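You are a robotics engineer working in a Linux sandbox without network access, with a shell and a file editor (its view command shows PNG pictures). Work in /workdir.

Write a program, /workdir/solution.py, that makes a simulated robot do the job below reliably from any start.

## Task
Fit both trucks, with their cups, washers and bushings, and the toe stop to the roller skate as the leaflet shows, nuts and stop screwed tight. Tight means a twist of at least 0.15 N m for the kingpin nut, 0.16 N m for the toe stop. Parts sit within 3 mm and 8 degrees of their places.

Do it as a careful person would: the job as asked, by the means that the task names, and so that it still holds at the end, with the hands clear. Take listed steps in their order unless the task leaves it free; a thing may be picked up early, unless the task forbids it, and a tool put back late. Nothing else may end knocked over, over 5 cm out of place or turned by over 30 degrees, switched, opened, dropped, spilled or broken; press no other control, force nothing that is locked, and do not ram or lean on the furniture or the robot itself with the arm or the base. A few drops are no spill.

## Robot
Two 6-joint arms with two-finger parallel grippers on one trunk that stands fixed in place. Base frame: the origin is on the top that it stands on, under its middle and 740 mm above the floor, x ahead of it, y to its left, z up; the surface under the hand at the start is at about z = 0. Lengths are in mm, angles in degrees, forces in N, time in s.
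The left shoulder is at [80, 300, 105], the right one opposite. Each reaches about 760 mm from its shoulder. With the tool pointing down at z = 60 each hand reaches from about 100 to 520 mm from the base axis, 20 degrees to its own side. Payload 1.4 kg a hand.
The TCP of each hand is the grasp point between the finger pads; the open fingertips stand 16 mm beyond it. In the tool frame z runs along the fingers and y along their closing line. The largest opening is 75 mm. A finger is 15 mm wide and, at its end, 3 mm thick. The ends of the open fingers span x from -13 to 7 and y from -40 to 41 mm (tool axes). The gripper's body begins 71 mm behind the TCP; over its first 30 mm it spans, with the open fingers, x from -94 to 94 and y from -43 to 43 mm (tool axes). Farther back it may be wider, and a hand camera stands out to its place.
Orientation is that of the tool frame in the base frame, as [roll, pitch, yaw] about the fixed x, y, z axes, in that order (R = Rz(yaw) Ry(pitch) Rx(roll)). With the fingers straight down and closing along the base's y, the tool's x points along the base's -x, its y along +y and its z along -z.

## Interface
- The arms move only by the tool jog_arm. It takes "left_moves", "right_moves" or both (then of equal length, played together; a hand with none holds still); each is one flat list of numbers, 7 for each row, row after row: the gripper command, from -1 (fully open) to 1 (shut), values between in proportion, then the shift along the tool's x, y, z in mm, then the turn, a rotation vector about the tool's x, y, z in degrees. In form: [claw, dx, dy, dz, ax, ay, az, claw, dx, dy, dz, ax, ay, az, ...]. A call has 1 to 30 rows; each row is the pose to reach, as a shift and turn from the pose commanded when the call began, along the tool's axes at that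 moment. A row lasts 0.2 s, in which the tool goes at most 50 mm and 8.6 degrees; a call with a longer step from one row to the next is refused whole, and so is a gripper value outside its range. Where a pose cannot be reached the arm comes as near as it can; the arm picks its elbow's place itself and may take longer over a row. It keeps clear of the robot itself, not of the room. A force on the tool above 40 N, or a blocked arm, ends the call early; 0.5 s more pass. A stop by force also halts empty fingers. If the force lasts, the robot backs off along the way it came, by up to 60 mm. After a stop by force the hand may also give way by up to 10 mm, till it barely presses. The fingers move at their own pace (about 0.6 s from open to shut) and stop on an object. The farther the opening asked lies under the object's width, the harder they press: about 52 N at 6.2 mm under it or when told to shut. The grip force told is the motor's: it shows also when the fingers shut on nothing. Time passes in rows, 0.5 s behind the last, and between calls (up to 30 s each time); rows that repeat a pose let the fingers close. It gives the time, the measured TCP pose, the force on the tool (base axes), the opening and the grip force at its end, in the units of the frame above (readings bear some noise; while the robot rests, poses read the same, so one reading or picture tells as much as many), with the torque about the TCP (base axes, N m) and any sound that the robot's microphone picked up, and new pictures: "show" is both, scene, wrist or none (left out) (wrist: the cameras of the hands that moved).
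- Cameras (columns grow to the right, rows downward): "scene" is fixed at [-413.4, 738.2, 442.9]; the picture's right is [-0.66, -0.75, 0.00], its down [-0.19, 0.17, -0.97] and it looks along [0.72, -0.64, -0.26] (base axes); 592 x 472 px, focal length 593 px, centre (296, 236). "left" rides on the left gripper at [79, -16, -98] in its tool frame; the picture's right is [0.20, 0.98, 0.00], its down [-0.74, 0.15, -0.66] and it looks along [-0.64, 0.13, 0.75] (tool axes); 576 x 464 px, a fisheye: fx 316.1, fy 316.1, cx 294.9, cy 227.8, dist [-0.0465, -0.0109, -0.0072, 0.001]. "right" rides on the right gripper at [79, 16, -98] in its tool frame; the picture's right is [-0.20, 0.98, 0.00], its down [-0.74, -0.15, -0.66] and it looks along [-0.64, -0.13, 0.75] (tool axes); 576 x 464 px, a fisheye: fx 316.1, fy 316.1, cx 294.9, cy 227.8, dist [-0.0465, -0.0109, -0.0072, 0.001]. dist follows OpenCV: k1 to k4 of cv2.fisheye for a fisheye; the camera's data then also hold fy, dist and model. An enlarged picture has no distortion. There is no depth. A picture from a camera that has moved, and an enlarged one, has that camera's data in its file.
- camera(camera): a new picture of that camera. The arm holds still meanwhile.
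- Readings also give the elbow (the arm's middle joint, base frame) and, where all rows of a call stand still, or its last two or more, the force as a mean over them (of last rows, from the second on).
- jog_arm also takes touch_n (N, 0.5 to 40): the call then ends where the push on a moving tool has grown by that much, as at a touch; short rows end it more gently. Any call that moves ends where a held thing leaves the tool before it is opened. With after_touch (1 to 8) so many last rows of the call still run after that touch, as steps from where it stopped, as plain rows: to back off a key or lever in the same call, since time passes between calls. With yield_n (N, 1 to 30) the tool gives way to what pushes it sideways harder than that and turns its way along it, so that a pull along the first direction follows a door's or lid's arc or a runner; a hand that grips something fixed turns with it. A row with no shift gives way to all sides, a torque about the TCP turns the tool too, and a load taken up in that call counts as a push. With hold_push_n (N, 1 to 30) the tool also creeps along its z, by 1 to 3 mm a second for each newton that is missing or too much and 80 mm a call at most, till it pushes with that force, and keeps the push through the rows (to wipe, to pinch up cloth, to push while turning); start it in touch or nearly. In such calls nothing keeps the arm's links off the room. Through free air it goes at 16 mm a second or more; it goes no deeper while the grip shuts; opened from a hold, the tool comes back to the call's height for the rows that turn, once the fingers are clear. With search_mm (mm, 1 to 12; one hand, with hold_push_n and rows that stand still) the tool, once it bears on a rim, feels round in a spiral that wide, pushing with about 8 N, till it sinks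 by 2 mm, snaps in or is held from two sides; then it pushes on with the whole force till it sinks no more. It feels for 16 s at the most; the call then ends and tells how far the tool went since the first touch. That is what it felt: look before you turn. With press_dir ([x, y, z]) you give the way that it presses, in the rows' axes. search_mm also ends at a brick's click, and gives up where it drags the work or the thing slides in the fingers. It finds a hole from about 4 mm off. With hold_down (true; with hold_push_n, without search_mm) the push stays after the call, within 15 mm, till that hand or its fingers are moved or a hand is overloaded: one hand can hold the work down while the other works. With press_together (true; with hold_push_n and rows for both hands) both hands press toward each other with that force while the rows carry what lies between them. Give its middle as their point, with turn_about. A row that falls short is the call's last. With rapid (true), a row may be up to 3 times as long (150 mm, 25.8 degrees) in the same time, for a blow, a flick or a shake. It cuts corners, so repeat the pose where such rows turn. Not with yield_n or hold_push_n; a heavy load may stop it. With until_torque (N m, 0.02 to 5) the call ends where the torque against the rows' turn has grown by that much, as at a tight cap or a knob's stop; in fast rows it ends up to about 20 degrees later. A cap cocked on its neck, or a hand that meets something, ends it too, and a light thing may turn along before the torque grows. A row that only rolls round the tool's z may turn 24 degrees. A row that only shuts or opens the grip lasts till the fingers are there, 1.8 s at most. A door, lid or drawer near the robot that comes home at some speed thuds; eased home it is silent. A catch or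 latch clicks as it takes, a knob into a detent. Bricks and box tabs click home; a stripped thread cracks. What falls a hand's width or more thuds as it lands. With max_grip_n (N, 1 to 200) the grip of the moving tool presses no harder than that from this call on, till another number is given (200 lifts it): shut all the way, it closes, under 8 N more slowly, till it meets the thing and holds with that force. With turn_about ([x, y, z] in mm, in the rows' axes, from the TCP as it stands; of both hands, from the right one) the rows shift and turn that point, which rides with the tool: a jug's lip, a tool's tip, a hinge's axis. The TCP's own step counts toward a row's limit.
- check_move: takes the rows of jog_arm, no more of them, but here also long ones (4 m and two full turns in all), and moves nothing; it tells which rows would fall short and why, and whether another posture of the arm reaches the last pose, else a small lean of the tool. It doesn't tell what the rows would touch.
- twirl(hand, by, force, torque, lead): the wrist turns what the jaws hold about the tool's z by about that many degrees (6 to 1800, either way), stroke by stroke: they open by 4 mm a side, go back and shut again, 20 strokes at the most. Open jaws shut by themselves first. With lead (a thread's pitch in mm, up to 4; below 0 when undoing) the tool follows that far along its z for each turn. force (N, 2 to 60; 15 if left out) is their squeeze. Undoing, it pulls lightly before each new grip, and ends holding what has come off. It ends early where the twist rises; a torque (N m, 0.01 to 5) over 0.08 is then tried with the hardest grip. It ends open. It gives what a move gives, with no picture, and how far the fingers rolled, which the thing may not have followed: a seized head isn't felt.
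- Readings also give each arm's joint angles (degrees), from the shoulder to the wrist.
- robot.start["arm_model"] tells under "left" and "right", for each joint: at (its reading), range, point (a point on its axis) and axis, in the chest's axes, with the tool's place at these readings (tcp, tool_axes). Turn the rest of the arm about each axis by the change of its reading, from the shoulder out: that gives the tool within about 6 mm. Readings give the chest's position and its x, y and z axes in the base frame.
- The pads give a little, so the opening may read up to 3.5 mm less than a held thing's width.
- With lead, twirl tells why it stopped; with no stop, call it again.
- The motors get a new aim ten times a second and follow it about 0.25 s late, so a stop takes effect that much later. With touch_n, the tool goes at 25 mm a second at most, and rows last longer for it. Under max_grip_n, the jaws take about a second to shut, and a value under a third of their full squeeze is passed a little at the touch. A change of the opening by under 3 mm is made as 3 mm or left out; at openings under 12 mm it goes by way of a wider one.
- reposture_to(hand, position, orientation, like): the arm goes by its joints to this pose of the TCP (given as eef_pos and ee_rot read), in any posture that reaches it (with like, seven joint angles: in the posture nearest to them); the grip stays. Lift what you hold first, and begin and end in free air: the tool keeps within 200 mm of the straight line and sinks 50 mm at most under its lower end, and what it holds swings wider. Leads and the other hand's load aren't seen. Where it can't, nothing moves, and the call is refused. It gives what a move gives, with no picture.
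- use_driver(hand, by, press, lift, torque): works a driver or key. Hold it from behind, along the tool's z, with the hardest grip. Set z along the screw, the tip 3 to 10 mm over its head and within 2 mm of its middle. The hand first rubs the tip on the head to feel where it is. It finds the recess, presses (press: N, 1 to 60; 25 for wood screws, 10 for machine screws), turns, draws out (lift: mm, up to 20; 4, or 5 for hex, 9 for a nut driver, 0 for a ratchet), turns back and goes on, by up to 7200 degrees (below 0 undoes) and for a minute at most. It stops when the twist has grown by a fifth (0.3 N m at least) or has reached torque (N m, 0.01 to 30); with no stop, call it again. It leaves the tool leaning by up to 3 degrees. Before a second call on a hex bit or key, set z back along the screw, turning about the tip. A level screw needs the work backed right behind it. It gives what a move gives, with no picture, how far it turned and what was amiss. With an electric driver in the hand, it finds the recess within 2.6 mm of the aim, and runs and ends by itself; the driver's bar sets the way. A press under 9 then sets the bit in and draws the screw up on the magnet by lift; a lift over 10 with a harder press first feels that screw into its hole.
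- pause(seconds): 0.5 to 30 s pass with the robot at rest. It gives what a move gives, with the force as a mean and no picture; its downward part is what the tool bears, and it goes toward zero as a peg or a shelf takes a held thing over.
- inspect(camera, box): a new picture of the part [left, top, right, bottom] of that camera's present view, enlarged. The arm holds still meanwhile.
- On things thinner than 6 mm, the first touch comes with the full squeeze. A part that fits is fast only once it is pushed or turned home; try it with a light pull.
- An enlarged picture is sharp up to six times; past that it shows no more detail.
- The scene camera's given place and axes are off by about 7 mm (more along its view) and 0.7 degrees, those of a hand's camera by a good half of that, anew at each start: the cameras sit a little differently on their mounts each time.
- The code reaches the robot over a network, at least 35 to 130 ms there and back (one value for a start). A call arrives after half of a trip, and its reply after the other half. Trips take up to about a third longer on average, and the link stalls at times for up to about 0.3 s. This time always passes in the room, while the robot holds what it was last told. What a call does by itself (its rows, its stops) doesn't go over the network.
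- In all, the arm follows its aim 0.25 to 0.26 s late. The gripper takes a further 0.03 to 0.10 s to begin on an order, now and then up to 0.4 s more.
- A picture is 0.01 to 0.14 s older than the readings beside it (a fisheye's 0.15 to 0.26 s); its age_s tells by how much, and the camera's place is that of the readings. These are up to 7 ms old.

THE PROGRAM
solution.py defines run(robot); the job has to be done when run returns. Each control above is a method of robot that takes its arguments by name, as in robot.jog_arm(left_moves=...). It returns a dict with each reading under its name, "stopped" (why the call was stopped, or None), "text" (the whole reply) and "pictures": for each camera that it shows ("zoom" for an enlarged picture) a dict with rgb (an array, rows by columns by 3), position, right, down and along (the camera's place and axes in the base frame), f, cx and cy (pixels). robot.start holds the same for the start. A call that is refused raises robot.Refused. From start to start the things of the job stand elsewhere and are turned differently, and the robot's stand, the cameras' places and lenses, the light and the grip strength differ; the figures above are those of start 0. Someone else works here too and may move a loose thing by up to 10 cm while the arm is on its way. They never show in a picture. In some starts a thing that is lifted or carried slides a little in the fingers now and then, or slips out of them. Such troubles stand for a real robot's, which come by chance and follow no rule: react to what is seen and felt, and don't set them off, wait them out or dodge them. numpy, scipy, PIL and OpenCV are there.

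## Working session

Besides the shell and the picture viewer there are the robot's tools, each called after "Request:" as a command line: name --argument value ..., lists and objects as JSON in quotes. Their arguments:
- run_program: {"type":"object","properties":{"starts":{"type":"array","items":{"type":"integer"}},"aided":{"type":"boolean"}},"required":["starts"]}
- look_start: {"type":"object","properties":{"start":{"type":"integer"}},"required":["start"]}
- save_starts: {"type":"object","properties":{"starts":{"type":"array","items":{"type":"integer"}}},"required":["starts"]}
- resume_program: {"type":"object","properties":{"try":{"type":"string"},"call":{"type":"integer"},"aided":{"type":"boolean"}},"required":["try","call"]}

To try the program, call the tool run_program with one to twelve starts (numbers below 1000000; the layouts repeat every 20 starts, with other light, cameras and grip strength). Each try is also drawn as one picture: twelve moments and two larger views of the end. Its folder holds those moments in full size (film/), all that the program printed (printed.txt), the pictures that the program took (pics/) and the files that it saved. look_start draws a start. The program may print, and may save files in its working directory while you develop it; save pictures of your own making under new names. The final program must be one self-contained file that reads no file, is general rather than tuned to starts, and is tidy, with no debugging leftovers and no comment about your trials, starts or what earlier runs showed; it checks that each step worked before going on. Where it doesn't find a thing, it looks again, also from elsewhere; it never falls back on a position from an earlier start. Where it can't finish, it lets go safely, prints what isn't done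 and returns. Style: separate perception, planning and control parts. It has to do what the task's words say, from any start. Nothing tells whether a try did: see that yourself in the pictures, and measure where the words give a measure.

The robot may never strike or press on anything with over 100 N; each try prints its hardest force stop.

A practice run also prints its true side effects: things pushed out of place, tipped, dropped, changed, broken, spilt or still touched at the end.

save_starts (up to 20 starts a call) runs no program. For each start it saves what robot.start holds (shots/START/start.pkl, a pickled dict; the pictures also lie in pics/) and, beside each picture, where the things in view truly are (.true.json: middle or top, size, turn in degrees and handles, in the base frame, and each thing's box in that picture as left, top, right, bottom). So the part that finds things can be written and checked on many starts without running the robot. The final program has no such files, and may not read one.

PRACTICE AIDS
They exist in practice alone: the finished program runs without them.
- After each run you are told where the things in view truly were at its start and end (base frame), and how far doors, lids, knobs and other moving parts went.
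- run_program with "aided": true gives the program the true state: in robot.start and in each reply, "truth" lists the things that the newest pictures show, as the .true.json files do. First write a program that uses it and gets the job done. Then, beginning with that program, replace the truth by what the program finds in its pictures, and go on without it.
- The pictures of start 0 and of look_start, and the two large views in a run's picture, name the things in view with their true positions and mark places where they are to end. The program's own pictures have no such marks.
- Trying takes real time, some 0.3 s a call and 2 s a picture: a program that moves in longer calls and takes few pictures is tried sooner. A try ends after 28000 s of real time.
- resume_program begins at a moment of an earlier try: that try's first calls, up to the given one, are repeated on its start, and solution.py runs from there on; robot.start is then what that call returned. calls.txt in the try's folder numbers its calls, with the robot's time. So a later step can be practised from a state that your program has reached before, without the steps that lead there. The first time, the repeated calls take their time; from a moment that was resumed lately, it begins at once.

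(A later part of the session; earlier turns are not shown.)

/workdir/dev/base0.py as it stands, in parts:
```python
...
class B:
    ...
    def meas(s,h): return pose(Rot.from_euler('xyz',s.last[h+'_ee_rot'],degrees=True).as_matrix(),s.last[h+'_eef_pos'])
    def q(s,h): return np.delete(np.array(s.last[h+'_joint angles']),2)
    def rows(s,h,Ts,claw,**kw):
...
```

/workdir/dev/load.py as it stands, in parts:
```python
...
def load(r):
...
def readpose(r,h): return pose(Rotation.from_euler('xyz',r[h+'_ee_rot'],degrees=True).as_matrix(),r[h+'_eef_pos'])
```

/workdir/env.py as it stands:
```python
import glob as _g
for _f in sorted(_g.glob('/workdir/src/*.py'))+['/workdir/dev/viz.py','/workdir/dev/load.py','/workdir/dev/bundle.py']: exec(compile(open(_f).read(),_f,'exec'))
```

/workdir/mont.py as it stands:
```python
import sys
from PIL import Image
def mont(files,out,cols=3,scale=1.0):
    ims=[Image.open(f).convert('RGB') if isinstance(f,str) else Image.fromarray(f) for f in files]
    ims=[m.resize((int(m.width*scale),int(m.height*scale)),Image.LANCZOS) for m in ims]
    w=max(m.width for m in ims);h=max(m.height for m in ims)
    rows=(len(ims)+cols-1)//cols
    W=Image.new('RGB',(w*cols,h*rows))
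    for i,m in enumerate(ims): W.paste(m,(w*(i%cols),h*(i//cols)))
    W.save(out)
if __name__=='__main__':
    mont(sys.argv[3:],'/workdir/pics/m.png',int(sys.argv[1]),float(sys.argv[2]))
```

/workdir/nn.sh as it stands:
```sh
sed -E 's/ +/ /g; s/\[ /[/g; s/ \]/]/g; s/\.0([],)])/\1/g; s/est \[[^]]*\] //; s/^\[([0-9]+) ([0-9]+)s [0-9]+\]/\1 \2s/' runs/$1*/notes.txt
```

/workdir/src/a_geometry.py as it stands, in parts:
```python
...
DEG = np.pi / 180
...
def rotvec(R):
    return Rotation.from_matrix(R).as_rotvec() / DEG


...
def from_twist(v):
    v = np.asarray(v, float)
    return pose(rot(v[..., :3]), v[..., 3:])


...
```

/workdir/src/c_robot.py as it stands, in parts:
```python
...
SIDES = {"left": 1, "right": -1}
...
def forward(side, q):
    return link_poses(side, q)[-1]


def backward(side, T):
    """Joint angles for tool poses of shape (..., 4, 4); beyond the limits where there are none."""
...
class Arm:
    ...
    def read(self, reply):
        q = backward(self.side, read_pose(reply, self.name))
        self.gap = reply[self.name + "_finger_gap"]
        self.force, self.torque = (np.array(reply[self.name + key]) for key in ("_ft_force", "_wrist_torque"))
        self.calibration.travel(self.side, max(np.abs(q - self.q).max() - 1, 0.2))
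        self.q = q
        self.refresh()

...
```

View /workdir/pics/m.png

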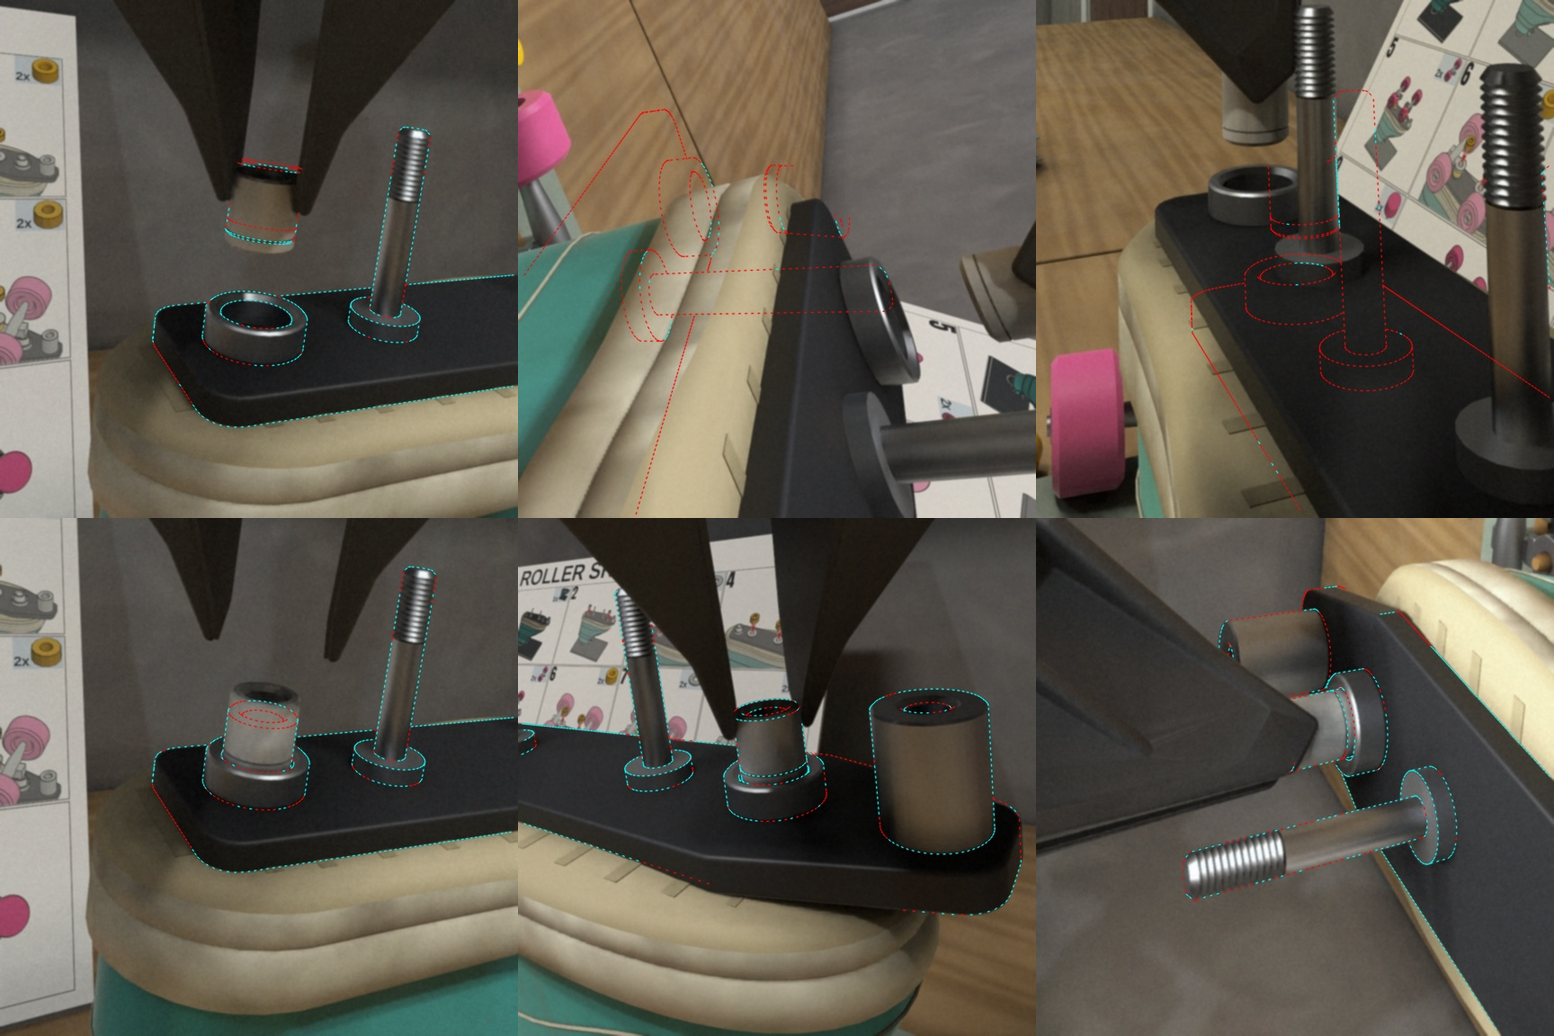

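```bash
cd /workdir && cat dev/cp.py dev/load.py dev/ed.py; grep -E " hand " runs/014_start21/notes.txt | head -24; ls runs/014_start21 | grep hand | head -20 | tr '\n' ' '; ls runs/014_start21/pics | head -8
```

```text
exec(open('/workdir/env.py').read());exec(open('/workdir/dev/rec.py').read());exec(open('/workdir/dev/hooks.py').read())
class _R: n=0;t=0;truth=[]
Rec.me=_R()
def note(*a): print(*a)
import pickle,glob,sys,time,json,os
sys.path.insert(0,'/workdir')
from mont import mont
np.set_printoptions(precision=2,suppress=True,linewidth=200)
class LazyPic(dict):
    def __getitem__(s,k):
        return cv2.imread(dict.__getitem__(s,'file'))[...,::-1].copy() if k=='rgb' else dict.__getitem__(s,k)
def rundir(r): return glob.glob('/workdir/runs/%03d_*'%r)[0] if isinstance(r,int) else r
def load(r):
    d=rundir(r);L=[]
    with open(d+'/log.pkl','rb') as f:
        while True:
            try: L.append(pickle.load(f))
            except EOFError: break
    if isinstance(L[0],list): L=[dict(e,r=dict(e['r'],pictures=e['pics'])) for e in L[0] if 'pics' in e]
    F={c:sorted(glob.glob(d+'/pics/*_%s.png'%c),key=lambda f:int(os.path.basename(f).split('_')[0])) for c in ('left','right','scene','zoom')}
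    for e in L[::-1]:
        if isinstance(e['r'],dict):
            for c,p in list(e['r']['pictures'].items()): e['r']['pictures'][c]=LazyPic(p,file=F[c].pop() if F[c] else None)
    return L
def campose(p): return pose(Rotation.from_matrix(np.array([p['right'],p['down'],p['along']]).T).as_matrix(),p['position'])
def readpose(r,h): return pose(Rotation.from_euler('xyz',r[h+'_ee_rot'],degrees=True).as_matrix(),r[h+'_eef_pos'])
def sub(f,a,b):
    f='/workdir/'+f;s=open(f).read();assert s.count(a)==1,(f,s.count(a),a);open(f,'w').write(s.replace(a,b))
def cut(f,a,z,b):
    f='/workdir/'+f;s=open(f).read();assert s.count(a)==1,(f,s.count(a),a);i=s.index(a);j=s.index(z,i+1) if z else len(s);open(f,'w').write(s[:i]+b+s[j:])
[5 5s 8]  hand l True (-3.6,0.1,3.3,-4.6,-3.3,-2.8)
[6 5s 9]  hand r True (-1.3,-3.7,5.2,-7.2,9.1,-3.7)
[37 33s 71]  hand r True (6.9,-2.4,-0.1,-16.6,-14.4,28.5)
[46 50s 107]  hand l False (0.0,0.0,0.0,0.0,0.0,0.0)
[52 59s 122]  hand r True (-1.6,-1.1,-2.2,-1.9,13.2,1.5)
[60 69s 139]  hand l False (0.0,0.0,0.0,0.0,0.0,0.0)
[84 94s 189]  hand r True (0.1,0.3,-0.4,-0.6,2.2,-0.3)
[96 110s 216]  hand r True (-0.3,0.2,0.1,-0.3,-0.6,0.4)
[106 118s 231]  hand l False (0.0,0.0,0.0,0.0,0.0,0.0)
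[118 135s 260]  hand l False (0.0,0.0,0.0,0.0,0.0,0.0)
[149 170s 324]  hand l False (0.0,0.0,0.0,0.0,0.0,0.0)
[156 178s 339]  hand l False (0.0,0.0,0.0,0.0,0.0,0.0)
[183 205s 394]  hand l True (13.7,0.3,1.2,28.2,3.8,-36.9)
[193 220s 418]  hand r True (0.1,-0.3,-0.1,-1.3,0.0,-0.3)
[195 222s 421]  hand r True (0.1,0.0,0.5,-0.1,0.9,-0.4)
[202 235s 437]  hand l True (-0.2,6.5,-0.8,23.3,0.6,-7.9)
[208 246s 455]  hand r True (-0.1,0.2,0.3,0.4,0.7,1.2)
[216 261s 473]  hand l True (-0.2,0.9,1.2,3.0,-1.3,0.7)
[288 364s 688]  hand l True (0.7,0.3,-0.4,0.8,-2.6,-0.3)
[294 372s 700]  hand l True (0.1,0.1,-0.3,0.1,-0.3,0.1)
[297 378s 707]  hand l True (0.4,-0.1,0.2,0.8,-0.6,-0.1)
[312 388s 733]  hand l True (-0.4,-0.4,-1.2,-1.6,1.3,-0.7)
[321 395s 748]  hand l True (-0.1,-0.2,0.3,-0.5,0.6,0.0)
[335 405s 774]  hand l True (0.4,0.3,0.2,0.9,-1.4,-0.3)
ov_0005_hand0.jpg ov_0006_hand0.jpg ov_0037_hand0.jpg ov_0046_hand0.jpg ov_0052_hand0.jpg ov_0060_hand0.jpg ov_0084_hand0.jpg ov_0096_hand0.jpg ov_0106_hand0.jpg ov_0118_hand0.jpg ov_0149_hand0.jpg ov_0156_hand0.jpg ov_0183_hand0.jpg ov_0193_hand0.jpg ov_0195_hand0.jpg ov_0202_hand0.jpg ov_0208_hand0.jpg ov_0216_hand0.jpg ov_0288_hand0.jpg ov_0294_hand0.jpg 000_left.json
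000_left.png
000_right.json
000_right.png
000_scene.json
000_scene.png
003_left.json
003_left.png
```

```bash
cd /workdir/runs/014_start21 && python3 ../../mont.py 3 0.9 ov_0005_hand0.jpg ov_0006_hand0.jpg ov_0037_hand0.jpg ov_0046_hand0.jpg ov_0060_hand0.jpg ov_0183_hand0.jpg; cd ..; for s in 22 27 37; do grep -E " hand " 014_start$s/notes.txt | head -7; done
```

```text
[5 5s 7]  hand l True (-0.3,2.1,0.9,-3.2,2.6,3.3)
[6 5s 9]  hand r True (-1.5,-0.6,4.4,-6.4,3.5,-1.5)
[30 30s 59]  hand l True (-2.0,-3.2,-0.6,-11.9,14.9,-3.5)
[90 110s 188]  hand r True (-3.0,3.0,0.0,14.2,16.7,9.4)
[147 191s 335]  hand r True (-0.3,1.1,0.2,2.3,1.1,0.3)
[153 199s 344]  hand r True (-0.1,0.0,-0.1,0.7,0.6,-0.2)
[156 202s 349]  hand r True (0.1,-0.1,0.1,-0.5,-0.6,0.3)
[5 5s 8]  hand l True (1.8,2.3,-2.7,-12.7,-4.4,6.0)
[6 5s 9]  hand r True (-0.9,2.6,-5.3,-9.6,-3.7,6.2)
[22 20s 41]  hand r True (-8.3,-6.3,-3.5,14.0,-10.1,-43.7)
[25 26s 47]  hand l True (1.7,-8.5,0.0,-18.0,-6.4,4.3)
[28 31s 55]  hand r True (-0.8,-0.6,-1.0,-1.0,0.9,-4.5)
[33 44s 68]  hand l True (-1.0,0.6,-0.9,3.1,4.1,0.6)
[104 131s 223]  hand l True (1.0,0.2,-1.1,-2.8,-4.9,2.3)
[5 5s 8]  hand l True (-1.0,1.3,-0.3,-3.8,-4.2,4.3)
[6 5s 9]  hand r True (-1.6,1.1,3.0,-3.5,0.5,0.1)
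[23 22s 44]  hand r True (-10.8,-8.7,-5.1,25.6,-23.2,-76.2)
[30 30s 58]  hand l True (-2.7,9.8,0.4,32.1,7.1,-11.6)
[36 43s 74]  hand l True (-0.4,0.4,-0.2,0.2,1.4,1.6)
[100 123s 261]  hand l True (-0.1,0.2,0.0,1.1,0.2,-0.3)
[170 215s 427]  hand l True (0.0,0.8,0.1,3.8,1.1,-0.5)
```

View /workdir/pics/m.png

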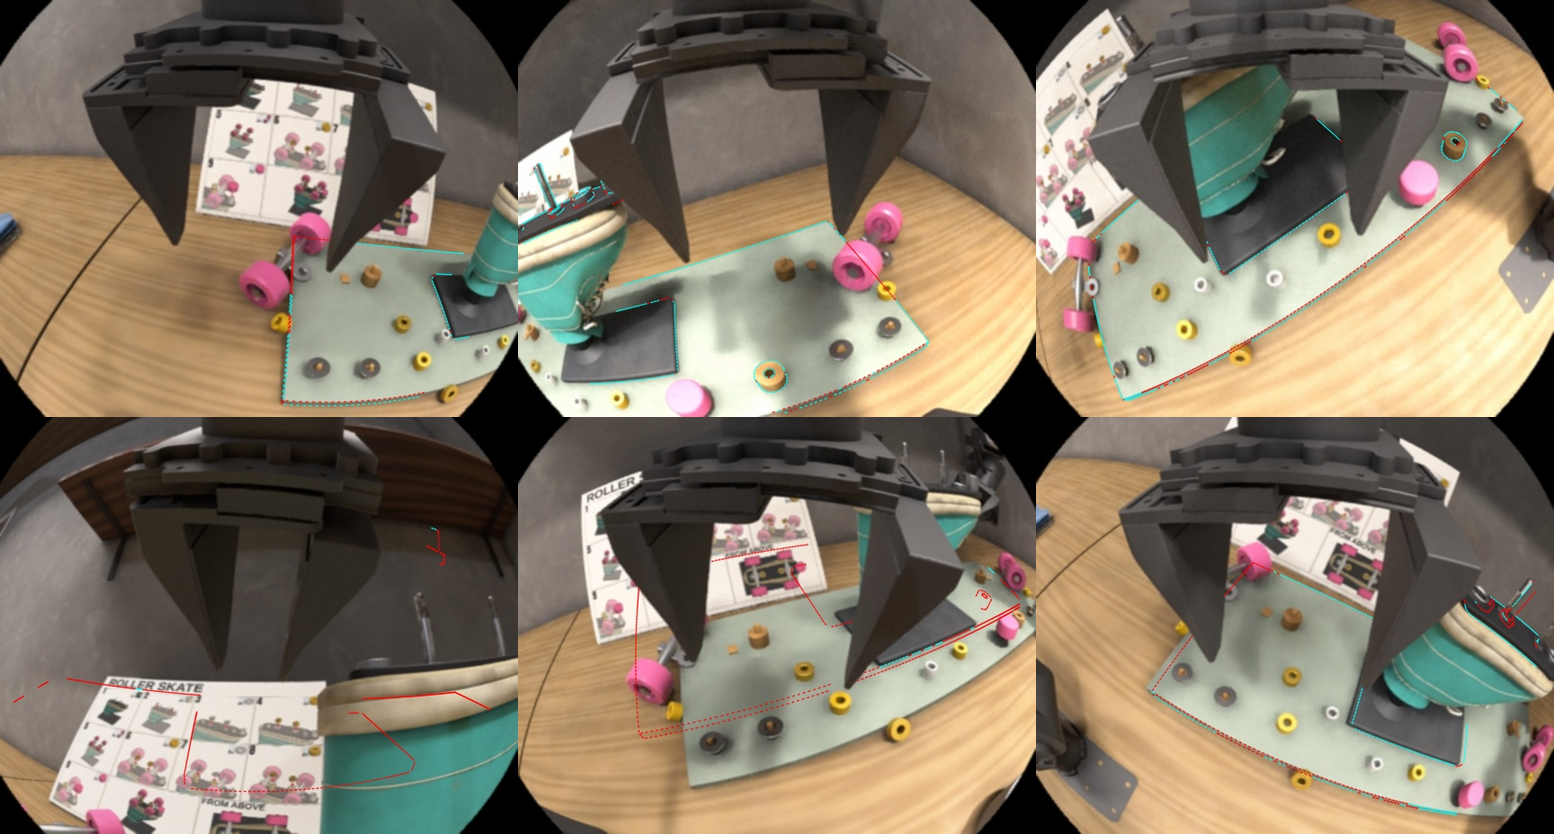

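```bash
cd /workdir && cat > a1.py <<'E'
exec(open('dev/cp.py').read());exec(open('dev/load.py').read())
L=load('/workdir/runs/014_start21')
for e in L[35:38]+L[43:48]+L[58:61]:
    r=e['r'];kw=e['kw']
    print(e['n'],e['name'],{k:(len(v)//7 if 'moves' in k else v) for k,v in kw.items()},r.get('time_s'),r['stopped'],[(c,p.get('age_s'),np.round(p['position']),p['file'][-14:]) for c,p in r['pictures'].items()])
    if e['name']=='jog_arm':
        h=[k for k in kw if 'moves' in k][0].split('_')[0]
        print('   ',r[h+'_joint angles'],r[h+'_eef_pos'],r['text'][:300].replace('\n',' | '))
print(L[46]['r']['text'])
E
python3 a1.py; sed -n 44,50p runs/014_start21/calls.txt | cut -c1-150
```

```text
35 inspect {'camera': 'right', 'box': [207, 0, 314, 107]} None None [('zoom', 0.192, array([ 102., -279.,  266.]), 's/040_zoom.png')]
36 jog_arm {'right_moves': 9} 33.4 None []
    [42.1, -4.0, 0.0, 106.3, 69.9, 72.9, 54.7] [196.3, -64.5, 151.1] time_s: 33.4 | left_eef_pos: [203.0, 285.5, 193.4] | left_ee_rot: [-175.1, 16.1, -179.9] | left_ft_force: [0.7, 1.0, -0.1] | left_wrist_torque: [-0.01, -0.01, -0.02] | left_finger_gap: 75.0 | left_grasp_force: 0.1 | left_joint angles: [0.1, -29.9, 0.0, 109.8, 84.1, 85.1, 0.2] | left_elbow: [-52.0, 300.0, 333.8] | rig
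37 camera {'camera': 'right'} None None [('right', 0.179, array([133., -67., 261.]), '/043_right.png')]
43 inspect {'camera': 'right', 'box': [258, 101, 363, 206]} None None [('zoom', 0.177, array([133., -67., 261.]), 's/049_zoom.png')]
44 jog_arm {'right_moves': 14} 45.3 None []
    [-9.8, -0.3, 0.0, 94.8, 75.2, 89.9, 0.1] [323.6, -345.4, 165.2] time_s: 45.3 | left_eef_pos: [203.0, 285.5, 193.4] | left_ee_rot: [-175.1, 16.1, -179.9] | left_ft_force: [0.1, 0.5, -0.4] | left_wrist_torque: [-0.01, 0.0, 0.0] | left_finger_gap: 75.0 | left_grasp_force: 0.1 | left_joint angles: [0.1, -29.9, 0.0, 109.8, 84.1, 85.1, 0.2] | left_elbow: [-52.0, 300.0, 333.8] | right_e
45 jog_arm {'left_moves': 13} 49.7 None []
    [69.6, -7.2, 0.0, 110.5, 45.4, 154.0, 50.6] [293.4, 58.8, 202.7] time_s: 49.7 | left_eef_pos: [293.4, 58.8, 202.7] | left_ee_rot: [167.1, 67.4, 172.3] | left_ft_force: [-1.0, 0.4, 0.5] | left_wrist_torque: [-0.01, 0.05, -0.01] | left_finger_gap: 28.5 | left_grasp_force: 0.1 | left_joint angles: [69.6, -7.2, 0.0, 110.5, 45.4, 154.0, 50.6] | left_elbow: [54.9, 312.0, 367.0] | right_
46 camera {'camera': 'left'} None None [('left', 0.217, array([176.,  36., 165.]), 's/053_left.png')]
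47 inspect {'camera': 'left', 'box': [171, 0, 364, 192]} None None [('zoom', 0.239, array([176.,  36., 166.]), 's/054_zoom.png')]
58 inspect {'camera': 'right', 'box': [41, 281, 130, 370]} None None [('zoom', 0.18, array([ 383., -280.,  282.]), 's/067_zoom.png')]
59 jog_arm {'left_moves': 11} 69.0 None []
    [55.2, -17.9, 0.0, 112.5, 79.8, 99.9, 30.3] [164.9, 161.2, 152.0] time_s: 69.0 | left_eef_pos: [164.9, 161.2, 152.0] | left_ee_rot: [174.3, 9.9, 155.1] | left_ft_force: [-0.7, -0.1, 1.1] | left_wrist_torque: [0.0, -0.02, 0.0] | left_finger_gap: 75.0 | left_grasp_force: 0.2 | left_joint angles: [55.2, -17.9, 0.0, 112.5, 79.8, 99.9, 30.3] | left_elbow: [24.8, 349.8, 356.1] | right_ee
60 camera {'camera': 'left'} None None [('left', 0.24, array([ 69., 176., 233.]), 's/070_left.png')]
taken
44 45.3 s jog_arm
45 49.7 s jog_arm
46 49.8 s camera
47 50.6 s inspect
48 52.0 s inspect
49 53.6 s inspect
50 54.8 s inspect
```

```bash
cd /workdir && cat > a2.py <<'E'
exec(open('dev/cp.py').read());exec(open('dev/load.py').read())
def jac(side,q):
    T=forward(side,q);P=forward(side,q+1e-3*np.eye(6))
    return np.c_[(P[:,:3,3]-T[:3,3])/1e-3/DEG/1000, rotvec(P[:,:3,:3]@T[:3,:3].T)/1e-3].T
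for s in (22,37):
    L=load('/workdir/runs/014_start%d'%s)
    goal={h:readpose(L[0]['r'],h) for h in SIDES};D=[]
    for e in L[1:]:
        r=e['r'];kw=e['kw']
        if e['name']=='reposture_to' and isinstance(r,dict): goal[kw['hand']]=readpose(r,kw['hand'])
        if e['name']!='jog_arm': continue
        h=[k for k in kw if 'moves' in k][0].split('_')[0];sd=SIDES[h]
        row=np.array(kw[h+'_moves'][-6:]);goal[h]=goal[h]@from_twist(np.r_[row[3:],row[:3]])
        if 'reach' in r['text'] or r['stopped']: print(e['n'],h,r[h+'_joint angles'],backward(sd,goal[h]),[l for l in r['text'].split('\n') if 'reach' in l or 'stopp' in l])
        if r['stopped']: goal[h]=readpose(r,h);continue
        q=backward(sd,readpose(r,h));tau=jac(sd,q).T@np.r_[r[h+'_ft_force'],r[h+'_wrist_torque']]
        D.append(np.r_[backward(sd,goal[h])-q,tau,r[h+'_ft_force'],e['n']])
    D=np.array(D)[:100]
    for j in range(6):
        A=np.c_[D[:,j]*DEG,np.ones(len(D))];c=np.linalg.lstsq(A,-D[:,6+j],rcond=None)[0]
        print(j,c,'res',np.std(A@c+D[:,6+j]).round(3),'lag sd',D[:,j].std().round(2),'max',np.abs(D[:,j]).max().round(2))
    print(D[np.argsort(-D[:,14])[:4]])
E
python3 a2.py
```

```text
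0 [-0.33  0.01] res 0.177 lag sd 0.25 max 0.85
1 [14.92  0.12] res 0.352 lag sd 0.3 max 0.86
2 [32.66 -0.03] res 0.375 lag sd 0.42 max 1.27
3 [-13.76   0.01] res 0.209 lag sd 0.37 max 0.97
4 [ 1.46 -0.  ] res 0.088 lag sd 0.23 max 0.58
5 [0.42 0.  ] res 0.032 lag sd 0.23 max 0.81
[[  0.03   0.01   0.64  -0.31  -0.02   0.15  -0.09  -1.28  -1.03  -0.2    0.01   0.05  -0.5   -0.6    3.2  176.  ]
 [  0.12  -0.07   0.95  -0.48   0.22  -0.13  -0.3   -1.13  -1.13  -0.39   0.12  -0.03   0.6   -0.5    3.1  194.  ]
 [ -0.23   0.12   0.97  -0.97   0.13  -0.13  -0.13  -0.62  -0.76  -0.11   0.24  -0.04   0.4   -0.3    3.   150.  ]
 [  0.22   0.35   0.67  -0.46   0.31   0.01   0.53  -0.94  -1.01  -0.39  -0.21   0.01  -0.5    1.2    2.7  113.  ]]
195 left [69.4, -30.0, 0.0, 152.7, 17.4, 73.3, -18.8] [ 69.25 -28.5  155.37  13.32  73.22 -18.72] ["left hand out of reach, approached as far as the arm can: row 4 (row 4: the arm would meet the robot's body; short by 6.0 mm and 0.0 degrees)"]
209 left [80.6, -32.6, 0.0, 152.7, 18.4, 96.8, 9.8] [ 80.62 -30.6  156.34  12.71  96.87   9.6 ] ["left hand out of reach, approached as far as the arm can: row 2 (row 2: the arm would meet the robot's body; short by 4.0 mm and 0.0 degrees)"]
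518 left [61.0, -34.2, 0.0, 153.4, 18.6, 98.7, 11.4] [ 60.69 -32.69 155.86  14.91  98.51  11.32] ["left hand out of reach, approached as far as the arm can: row 4 (row 4: the arm would meet the robot's body; short by 6.0 mm and 0.0 degrees)"]
932 left [29.5, -8.6, 0.0, 92.5, 53.5, 52.1, -34.6] [ 26.04   2.7   79.08  72.71  40.38 -59.57] ['stopped in row 14 (left hand): the torque grew by the amount asked; the commanded pose is now the measured one']
959 left [51.6, -14.3, 0.0, 98.4, 45.6, 109.9, 18.5] [ 25.92   2.75  79.1   72.66  40.07 -59.93] ['stopped in row 3 (left hand): the torque grew by the amount asked; the commanded pose is now the measured one']
962 left [51.5, -14.3, 0.0, 98.4, 45.6, 109.5, 17.9] [ 25.78   2.76  79.07  72.7   40.08 -60.04] ['stopped in row 3 (left hand): the torque grew by the amount asked; the commanded pose is now the measured one']
1052 right [33.4, 9.8, 0.0, 71.0, 71.3, 43.4, -58.8] [ 64.12  12.12  67.17  75.68 138.49  57.46] ['stopped in row 3 (right hand): the torque grew by the amount asked; the commanded pose is now the measured one']
1058 right [46.2, -8.5, 0.0, 94.4, 39.9, 83.3, -8.6] [ 64.11  12.12  67.17  75.68 138.46  57.45] ['stopped in row 10 (right hand): the torque grew by the amount asked; the commanded pose is now the measured one']
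1079 right [33.6, 8.1, 0.0, 73.9, 68.0, 44.8, -54.8] [ 64.12  12.08  67.31  75.54 138.62  58.13] ['stopped in row 3 (right hand): the torque grew by the amount asked; the commanded pose is now the measured one']
1094 right [42.6, -7.8, 0.0, 92.6, 41.4, 73.9, -14.9] [ 64.08  12.12  67.17  75.71 138.43  57.53] ['stopped in row 7 (right hand): the held thing left the tool; the commanded pose is now the measured one']
1102 right [34.4, 4.8, 0.0, 78.2, 62.4, 48.1, -47.7] [ 64.14  12.09  67.19  75.67 138.53  58.39] ['stopped in row 4 (right hand): the torque grew by the amount asked; the commanded pose is now the measured one']
1114 right [36.8, -1.5, 0.0, 86.5, 51.1, 54.7, -35.6] [ 64.08  12.12  67.18  75.72 138.39  57.51] ['stopped in row 6 (right hand): the torque grew by the amount asked; the commanded pose is now the measured one']
1123 right [37.5, -2.9, 0.0, 87.8, 49.9, 57.8, -32.6] [ 64.08  12.03  67.49  75.51 138.37  57.5 ] ['stopped in row 6 (right hand): the torque grew by the amount asked; the commanded pose is now the measured one']
1129 right [63.0, 6.3, 0.0, 74.2, 64.9, 135.5, 47.1] [ 64.08  12.12  67.17  75.73 138.36  57.48] ['stopped in row 16 (right hand): the held thing left the tool; the commanded pose is now the measured one']
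1137 right [33.4, 9.7, 0.0, 71.2, 71.0, 44.1, -56.5] [ 64.02  12.08  67.08  75.76 138.51  58.45] ['stopped in row 3 (right hand): the torque grew by the amount asked; the commanded pose is now the measured one']
1155 right [50.0, -9.6, 0.0, 94.9, 38.9, 94.8, 1.5] [ 64.06  12.12  67.15  75.77 138.31  57.54] ['stopped in row 10 (right hand): the held thing left the tool; the commanded pose is now the measured one']
1163 right [33.6, 9.4, 0.0, 72.0, 70.2, 44.5, -56.2] [ 64.05  12.14  67.08  75.76 138.5   58.72] ['stopped in row 3 (right hand): the torque grew by the amount asked; the commanded pose is now the measured one']
1187 right [52.5, -8.9, 0.0, 93.6, 40.9, 101.5, 7.2] [ 64.06  12.11  67.19  75.78 138.27  57.61] ['stopped in row 11 (right hand): the held thing left the tool; the commanded pose is now the measured one']
0 [-4.08  0.01] res 0.159 lag sd 0.18 max 0.52
1 [56.77  0.07] res 0.523 lag sd 0.77 max 3.73
2 [40.24  0.13] res 0.534 lag sd 0.78 max 3.59
3 [-1.25  0.05] res 0.211 lag sd 0.79 max 5.67
4 [-2.2   0.01] res 0.089 lag sd 0.26 max 0.7
5 [ 0.7 -0. ] res 0.034 lag sd 0.22 max 0.58
[[-0.18  3.73  3.    0.06 -0.38  0.11 -0.25 -5.25 -4.21 -0.24  0.18 -0.08 -5.    5.2  14.2  69.  ]
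 [-0.03  2.82  2.34 -0.21  0.03  0.23 -0.18 -3.56 -2.92 -0.27  0.08  0.01 -3.    3.2   9.6  68.  ]
 [ 0.22  2.35  1.9   0.08  0.7   0.5  -0.06 -3.44 -2.58  0.01  0.02 -0.05 -4.    3.7   9.   75.  ]
 [ 0.19  2.49  2.   -0.08  0.48  0.3   0.05 -3.   -2.02  0.2  -0.02  0.02 -4.2   3.2   7.5  65.  ]]
```

```bash
cd /workdir && sed -n '/^\[884/,$p' runs/014_start37/notes.txt | grep -v -E " hand | found | reject | part " | sed -E 's/^\[([0-9]+) [^]]*\] +/\1 /; s/stroke/s/; s/ inf//; s/ d \([^)]*\)//' | cut -c1-75 | awk '{ if ($2=="s") printf "%s:%s %s %s %s %s | ", $1,$3,$5,$(NF-3),$(NF-1),$NF; else print "\n" $0 }' | head -70
```

```text
884 seen (0.32) (0.4) nut(0.3,39.2,253.7) t1 TRUE nut(1,-0,0) t0

884 TIGHTEN

887 seen (0.38) (0.5) nut(0.2,39.3,253.5) t0 TRUE nut(1,-0,1) t0

889 seen (0.00) (0.6) nut(0.2,39.3,253.5) t0 TRUE nut(1,-0,1) t0
890:0 F (0,-0,2) 0.07 20.0 | 891:0 F (-3,-0,-0) 0.05 20.6 | 892:0 F (0,-0,1) 0.03 19.5 | 893:0 F (-0,1,1) 0.02 20.8 | 894:0 F (-2,0,-0) 0.05 19.4 | 895:0 F (-1,1,-0) 0.06 20.6 | 896:0 F (-1,1,0) -0.05 19.5 | 897:0 F (-3,-0,-0) 0.06 20.6 | 
898 seen (0.43) (0.7) nut(-0.0,39.0,251.5) t4 TRUE nut(1,0,0) t0
899:0 F (-2,-0,-0) 0.05 20.0 | 900:0 F (0,-1,0) 0.00 20.5 | 901:0 F (-1,-0,-0) 0.06 20.1 | 902:0 F (-0,1,0) 0.07 20.4 | 903:0 F (-3,-1,-0) 0.00 20.4 | 904:0 F (-1,1,0) 0.03 20.1 | 905:0 F (-2,-1,1) 0.08 20.5 | 906:0 F (-1,1,-0) 0.06 19.6 | 
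907 seen (0.57) (0.7) nut(0.0,38.8,249.7) t1 TRUE nut(1,0,0) t0
908:0 F (-3,-0,1) 0.04 20.8 | 909:0 F (-2,-1,1) 0.07 19.2 | 910:0 F (-3,0,1) 0.06 20.7 | 911:0 F (-0,0,-0) 0.03 19.5 | 912:0 F (-1,0,0) 0.05 20.6 | 913:0 F (-3,-1,-1) 0.11 19.4 | 914:0 F (-1,-0,0) 0.07 20.7 | 915:0 F (-2,0,0) 0.05 19.5 | 
916 seen (0.50) (0.6) nut(1.0,38.9,247.9) t0 TRUE nut(0,0,0) t0
917:0 F (-1,0,-0) 0.07 20.7 | 918:0 F (-1,0,0) 0.02 19.5 | 920:1 F (0,1,1) 0.08 20.5 | 
921 seen (0.49) (0.6) nut(-0.4,39.0,247.1) t2 TRUE nut(0,0,-0) t0
923:1 F (0,1,-1) 0.06 20.4 | 
924 seen (0.48) (0.6) nut(-0.3,39.0,246.8) t2 TRUE nut(0,-0,0) t0
926:1 F (-1,1,0) 0.09 19.9 | 
927 seen (0.48) (0.6) nut(-0.2,39.2,246.2) t4 TRUE nut(0,-0,1) t0
929:1 F (0,-0,-1) 0.10 20.7 | 
930 seen (0.44) (0.7) nut(-0.3,39.1,246.0) t3 TRUE nut(0,-0,0) t0
932:1 54 (1,-2,-0) 0.00 19.2 | 
933 seen (0.57) (0.6) nut(-0.1,39.0,246.0) t1 TRUE nut(0,-0,-0) t0
935:1 F (-2,0,0) 0.06 20.0 | 
936 seen (0.50) (0.6) nut(0.1,39.1,245.6) t1 TRUE nut(1,-0,0) t0
938:1 F (1,-0,1) 0.09 20.1 | 
939 seen (0.46) (0.6) nut(0.1,39.0,246.0) t2 TRUE nut(1,-0,0) t0
941:1 F (1,1,-0) 0.09 20.2 | 
942 seen (0.48) (0.6) nut(0.6,39.0,245.5) t1 TRUE nut(0,-0,1) t0
944:1 F (-0,1,2) 0.09 20.4 | 
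945 seen (0.51) (0.6) nut(-0.4,39.0,246.1) t3 TRUE nut(1,0,-0) t0
947:1 F (-0,0,0) 0.16 20.5 | 
948 seen (0.41) (0.6) nut(-0.4,39.0,245.7) t4 TRUE nut(1,0,0) t0
950:1 F (-1,1,0) 0.18 20.5 | 
951 seen (0.45) (0.6) nut(0.0,39.1,245.5) t1 TRUE nut(1,-0,0) t0

951 TROUBLE the rear nut doesn't get tight run run fit tighten

953 TIGHTEN

955 seen (0.33) (0.5) nut(0.1,39.1,246.0) t0 TRUE nut(1,-0,-0) t0

957 seen (0.00) (0.6) nut(0.1,39.1,246.0) t0 TRUE nut(1,-0,-0) t0
959:1 -0 (-2,2,-0) 0.05 19.7 | 
960 seen (0.00) (0.6) nut(0.0,39.0,246.0) t0 TRUE nut(1,0,-0) t0
962:1 0 (-1,0,1) 0.02 19.8 | 
965 seen (0.48) (0.5) nut(0.1,39.0,246.0) t1 TRUE nut(1,-0,-0) t0

965 STEP front nut

965 PICK nut(-141.5,-29.9,12.4) t39 right cost 3.7 lean 46 w22 o36 

981 held 19.5 (0.1,0.4,-0.1,0.3,0.0,-0.4) (0.05,0.10,0.05)

986 seen (0.31,0.46) (0.6,0.6) nut(1.4,-29.3,266.6) t1 TRUE nut(1,0,0) t1

989 seen (0.28,0.47) (0.6,0.5) nut(0.1,-29.8,261.1) t0 TRUE nut(-0,-0,-0) t

992 seen (0.26,0.47) (0.6,0.5) nut(0.1,-28.6,260.2) t1 TRUE nut(1,-0,-0) t0

995 seen (0.27,0.55) (0.6,0.6) nut(-0.4,-28.7,256.8) t1 TRUE nut(0,-0,0) t1

998 seen (0.30,0.56) (0.6,0.6) nut(-1.1,-29.7,269.7) t1 TRUE nut(0,-0,0) t1

1001 seen (0.30,0.45) (0.6,0.6) nut(-1.0,-29.2,262.0) t0 TRUE nut(-0,0,-0) 

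1004 seen (0.30,0.45) (0.6,0.5) nut(1.0,-29.3,261.0) t0 TRUE nut(0,0,-0) t0

1007 seen (0.27,0.47) (0.6,0.5) nut(-0.1,-28.6,260.1) t0 TRUE nut(0,-0,-0) 
```

```bash
cd /workdir && sh nn.sh 010 | cut -c1-170 | tail -22; echo; sh nn.sh 011 | cut -c1-170 | tail -12; cat > a3.py <<'E'
exec(open('dev/cp.py').read());exec(open('dev/load.py').read())
L=load('/workdir/runs/014_start37')
for e in L[917:965]:
    r=e['r']
    if e['name']=='jog_arm' and r['left_finger_gap']<25: print(e['n'],r['time_s'],r['left_finger_gap'],r['left_grasp_force'],r['left_wrist_torque'],[l for l in r['text'].split('\n') if 'sound' in l])
print([t for t in L[951]['r']['truth'] if 'nut' in t['name']])
print(L[1094]['r']['text'][-400:])
E
python3 a3.py
```

```text
457 937s settle [0.5 -0.14 0.2] [0.26 -0.51 0.04 -0.4 0.3 0.15]
459 937s seen [0.5 0.65] [0.55 0.56] inhand [-0.05 -0.11 0.07 -0.41 -0.12 0.48] tools [0.08 -0.1 -0.08] [-0.29 -0.32 -0.15]
459 937s [0.22 0.26 17.04] [0.46 -0.43] tilt 0.6 truth [0. -101. 249.] 1 162.0
459 937s stroke 108.0 [19. 10.72 69.47 76.94 40.87 -64.1]
460 939s push 14.9 F [0.3 -0.1 0.4] M [0.03 0.01 -0.01] g 36.7 p [0.1 0.2 15.2] ([368, -83, 247], 162, 0)
461 940s push 12.9 F [0.2 0.7 0.5] M [0.01 0.02 0.04] g 36.7 p [-0.5 0.9 12.6] ([367, -83, 245], 162, 0)
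462 941s push 10.9 F [0.2 0.1 0.1] M [0.01 0.03 0.01] g 36.7 p [-0.2 0.5 10.7] ([367, -83, 243], 162, 0)
463 942s push 8.9 F [0.6 0.3 0.8] M [0.03 -0.02 0.] g 36.7 p [-0.2 0.5 8.8] ([367, -83, 241], 162, 1)
464 943s push 6.9 F [2.5 0.2 1.7] M [0.04 0.01 -0.03] g 36.7 p [-0.2 0.7 6.5] ([367, -83, 238], 162, 1)
465 944s push 4.9 F [0.5 -1.5 -1.2] M [-0.1 0.18 0.] g 36.7 p [1.1 -0.8 5.] ([368, -83, 237], 162, 0)
466 947s fwd 0 G15 h5.9 F [-1. -2.7 -1.4] M [0.19 -0.05 0.27] g 36.7 p [0.2 0.2 4.8] ([368, -83, 237], 85, 0)
467 949s back F [1. 0.2 1.6] M [0.01 0.02 0.02] g 47.5 p [-1.2 1.1 2.5] ([368, -83, 237], 85, 0)
468 954s fwd 1 G15 h4.8 F [0.3 -2.9 -0.5] M [0.22 0.01 0.32] g 36.7 p [0.9 0.6 2.] ([368, -83, 237], -2, 0)
469 956s back F [0. -0.4 -1.1] M [0.01 0. 0.01] g 47.9 p [-1.3 0.5 0.1] ([368, -83, 237], -2, 0)
471 960s fwd 2 G22 h4.8 F [-0.7 -1.8 -1.3] M [0.25 -0.04 0.3] g 36.7 p [0.6 0.3 1.4] ([368, -83, 236], -88, 0)
472 962s back F [0.2 0.1 -1.] M [-0.01 0.03 0.] g 47.5 p [-1.7 0.2 -0.1] ([368, -83, 236], -88, 0)
473 966s fwd 3 G30 h4.8 F [-0.8 -3. -2.6] M [0.25 -0.07 0.28] g 36.7 p [1.4 -1. -0.2] ([368, -83, 236], -175, 0)
474 968s back F [2.4 0.2 1.6] M [0. 0.01 0.] g 47.5 p [-1.8 1.2 0.7] ([368, -83, 236], -175, 0)
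475 972s fwd 4 G200 h4.8 F [-0.8 -2.4 -2.3] M [0.29 -0.43 0.38] g 36.7 p [0.2 0.4 0.3] ([368, -83, 236], 98, 0)
476 974s back F [-0.1 0.2 0.4] M [-0.01 -0.02 0.02] g 47.9 p [-3. 1.3 -2.] ([368, -83, 236], 98, 0)
479 975s seen [0.59 0.59] [0.59 0.55] inhand [-0.23 -0.06 -0. -0.08 -0.1 3.07] tools [0.14 0.6 0.09] [0.94 -0.76 -0.52]
479 975s [-0.08 -0.1 3.07] [-0.06 0.23] tilt 0.2 truth [0. -101. 236.] 0 98.0

433 854s fast 4 h3.1 F [0. -2. -1.] M [-0.02 0.12 0.08] g 37.1 p [-1.1 0.8 -0.1] a 108 (235, -125)
434 858s fast 5 h2.8 F [-1. -1. -2.] M [-0.02 -0.01 0.08] g 37.1 p [-1.2 0.8 -0.1] a 108 (234, 127)
435 863s fast 6 h2.4 F [-1. -2. -1.] M [-0.07 0.05 0.03] g 37.1 p [0.3 -0.7 -0.3] a 108 (234, 19)
436 868s fast 7 h2.0 F [-1. -2. -1.] M [0.03 -0.07 0.1] g 37.1 p [-0.8 0.9 -1.2] a 108 (234, -89)
438 874s slow F [-1. -2. 0.] M [-0.08 0.03 0.08] g 36.7 p [-0.5 -0.2 -0.8] a 108 (233, 163)
440 881s slow F [-0. 3. 3.] M [-0.02 0. 0.03] g 37.1 p [-0.4 -0.1 -1.2] a 108 (233, 56)
442 888s slow F [-1. -4. -1.] M [-0.08 -0.03 0.05] g 36.7 p [-0.3 -0.6 -1.6] a 108 (233, -51)
444 895s slow F [-1. -2. -1.] M [-0.02 -0.08 0.07] g 36.7 p [-0.1 -0.3 -1.8] a 108 (232, -159)
446 900s slow stopped in row 6 (right hand): the torque grew by the amount asked; the commanded pose is now the measured one F [0. -1. 0.] M [0.02 -0.02 -0.19] g 36.7 p [
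448 904s step F [3. 0. 1.] M [-0.04 0.21 0.51] g 36.4 p [0.3 0.5 0.2] a 10 (232, 162)
449 905s step F [-1. -2. -0.] M [0.08 0.01 0.69] g 36.4 p [1.9 3.9 -0.5] a 21 (232, 162)
450 906s step F [5. 1. 2.] M [-0.04 0.22 0.76] g 36.4 p [4.1 5.8 0.3] a 33 (232, 162)
917 1344.9 20.7 53.7 [-0.01, 0.05, 0.07] []
918 1348.9 19.5 53.9 [-0.03, 0.13, 0.02] []
920 1354.9 20.5 53.7 [0.07, 0.16, 0.08] []
923 1362.2 20.4 53.8 [-0.03, 0.06, 0.06] []
926 1369.1 19.9 54.0 [0.02, 0.06, 0.09] []
929 1376.5 20.7 53.9 [-0.02, 0.12, 0.1] []
932 1385.2 19.2 53.6 [0.09, 0.02, 0.0] []
935 1392.7 20.0 53.8 [0.08, -0.06, 0.06] []
938 1399.7 20.1 54.3 [0.09, -0.1, 0.09] []
941 1407.6 20.2 54.2 [0.07, -0.06, 0.09] []
944 1414.8 20.4 54.2 [-0.03, 0.02, 0.09] []
947 1421.8 20.5 54.3 [0.03, 0.02, 0.16] []
950 1428.9 20.5 53.5 [0.05, -0.02, 0.18] []
959 1442.7 19.7 53.5 [0.03, -0.11, 0.05] []
962 1446.6 19.8 53.8 [0.11, -0.06, 0.02] []
[{'name': 'kingpin nut', 'centre': [319.0, 57.0, 246.0], 'size': [22.0, 22.0, 11.0], 'yaw': -87.0, 'tilt': 0, 'foot_top_z': [241.0, 252.0]}, {'name': 'kingpin nut', 'centre': [177.0, -14.0, 11.0], 'size': [22.0, 22.0, 11.0], 'yaw': 42.0, 'tilt': 36, 'foot_top_z': [-3.0, 24.0]}]
r_gap: 0.0
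right_grasp_force: 41.5
right_joint angles: [42.6, -7.8, 0.0, 92.6, 41.4, 73.9, -14.9]
right_elbow: [47.9, -311.1, 367.0]
right joints allow a turn about the tool's z of: [140.0, -100.0]
chest position: [0.2, -0.0, 105.1]
chest axes: [[1.0, 0.0, 0.0], [0.0, 1.0, 0.0], [0.0, 0.0, 1.0]]
stopped in row 7 (right hand): the held thing left the tool; the commanded pose is now the measured one
```

```bash
cd /workdir && cat > a3.py <<'E'
exec(open('dev/cp.py').read());exec(open('dev/load.py').read())
L=load('/workdir/runs/014_start37')
for h,a,b,y in (('left',884,965,57),('right',1040,1188,-11)):
  for e in L[a:b]:
    r=e['r']
    if e['name']=='jog_arm' and 'until_torque' in e['kw']: print('%d:g%.1f M%.2f %s'%(e['n'],r[h+'_finger_gap'],r[h+'_wrist_torque'][2],(r['stopped'] or '')[11:17]),end=' ')
    if e['name']=='inspect': print([(t['centre'][2],t['yaw']) for t in r['truth'] if 'nut' in t['name'] and abs(t['centre'][1]-y)<5 and t['centre'][2]>200])
E
python3 a3.py; python3 mont.py 3 0.9 runs/014_start37/ov_{0889,0930,0945,1092,1127,1153}_sk0.jpg
```

```text
[(254.0, -82.0)]
[(254.0, -82.0)]
[(254.0, -82.0)]
[(252.0, 77.0)]
[(250.0, -115.0)]
[(248.0, 58.0)]
920:g20.5 M0.08  [(247.0, -149.0)]
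923:g20.4 M0.06  [(247.0, 141.0)]
926:g19.9 M0.09  [(247.0, 68.0)]
929:g20.7 M0.10  [(246.0, -3.0)]
932:g19.2 M0.00 row 14 [(246.0, -56.0)]
935:g20.0 M0.06  [(246.0, -80.0)]
938:g20.1 M0.09  [(246.0, -81.0)]
941:g20.2 M0.09  [(246.0, -83.0)]
944:g20.4 M0.09  [(246.0, -84.0)]
947:g20.5 M0.16  [(246.0, -85.0)]
950:g20.5 M0.18  [(246.0, -87.0)]
[(246.0, -87.0)]
[(246.0, -87.0)]
959:g19.7 M0.05 row 3  [(246.0, -87.0)]
962:g19.8 M0.02 row 3  1040:g20.2 M0.05  [(247.0, -109.0)]
1043:g19.5 M0.00  [(247.0, 148.0)]
1046:g20.8 M0.04  [(247.0, 41.0)]
1049:g20.8 M0.28  [(246.0, -50.0)]
1052:g19.9 M0.00 row 3  [(246.0, -50.0)]
1055:g20.7 M0.30  [(246.0, -52.0)]
1058:g19.2 M-0.09 row 10 [(246.0, -53.0)]
1061:g20.4 M0.30  [(246.0, -55.0)]
1064:g20.2 M0.46  [(246.0, -57.0)]
1067:g20.1 M0.48  [(246.0, -58.0)]
1070:g19.8 M0.40  [(246.0, -60.0)]
[(246.0, -60.0)]
[(246.0, -60.0)]
1079:g19.2 M-0.06 row 3  [(246.0, -60.0)]
1082:g19.8 M0.58  [(246.0, -61.0)]
1085:g19.5 M0.48  [(246.0, -63.0)]
1088:g19.4 M0.33  [(246.0, -64.0)]
1091:g19.7 M0.49  [(246.0, -65.0)]
1094:g0.0 M0.01 row 7  [(246.0, -65.0)]
[(246.0, -65.0)]
1102:g19.2 M-0.08 row 4  [(246.0, -65.0)]
1105:g19.5 M0.67  [(246.0, -67.0)]
1108:g19.5 M0.65  [(246.0, -68.0)]
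1111:g19.4 M0.58  [(246.0, -70.0)]
1114:g19.7 M0.12 row 6  [(246.0, -70.0)]
1117:g19.4 M0.37  [(246.0, -71.0)]
1120:g19.2 M0.47  [(246.0, -72.0)]
1123:g19.8 M0.10 row 6  [(246.0, -72.0)]
1126:g19.2 M0.38  [(246.0, -73.0)]
1129:g0.0 M0.02 row 16 [(246.0, -74.0)]
[(246.0, -74.0)]
1137:g20.6 M-0.02 row 3  [(246.0, -74.0)]
1140:g19.4 M0.12  [(246.0, -75.0)]
1143:g19.5 M0.04  [(246.0, -75.0)]
1146:g19.6 M0.03  [(246.0, -76.0)]
1149:g19.7 M-0.04  [(246.0, -77.0)]
1152:g19.7 M0.06  [(246.0, -77.0)]
1155:g0.0 M0.05 row 10 [(246.0, -78.0)]
[(246.0, -78.0)]
1163:g20.7 M-0.03 row 3  [(246.0, -77.0)]
1166:g19.8 M0.01  [(246.0, -78.0)]
1169:g19.9 M0.02  [(246.0, -79.0)]
1172:g20.0 M0.03  [(246.0, -79.0)]
1175:g20.0 M0.08  [(246.0, -80.0)]
1178:g20.1 M0.05  [(246.0, -80.0)]
1181:g20.1 M0.14  [(246.0, -81.0)]
1184:g20.2 M0.07  [(246.0, -82.0)]
1187:g0.0 M0.05 row 11 
```

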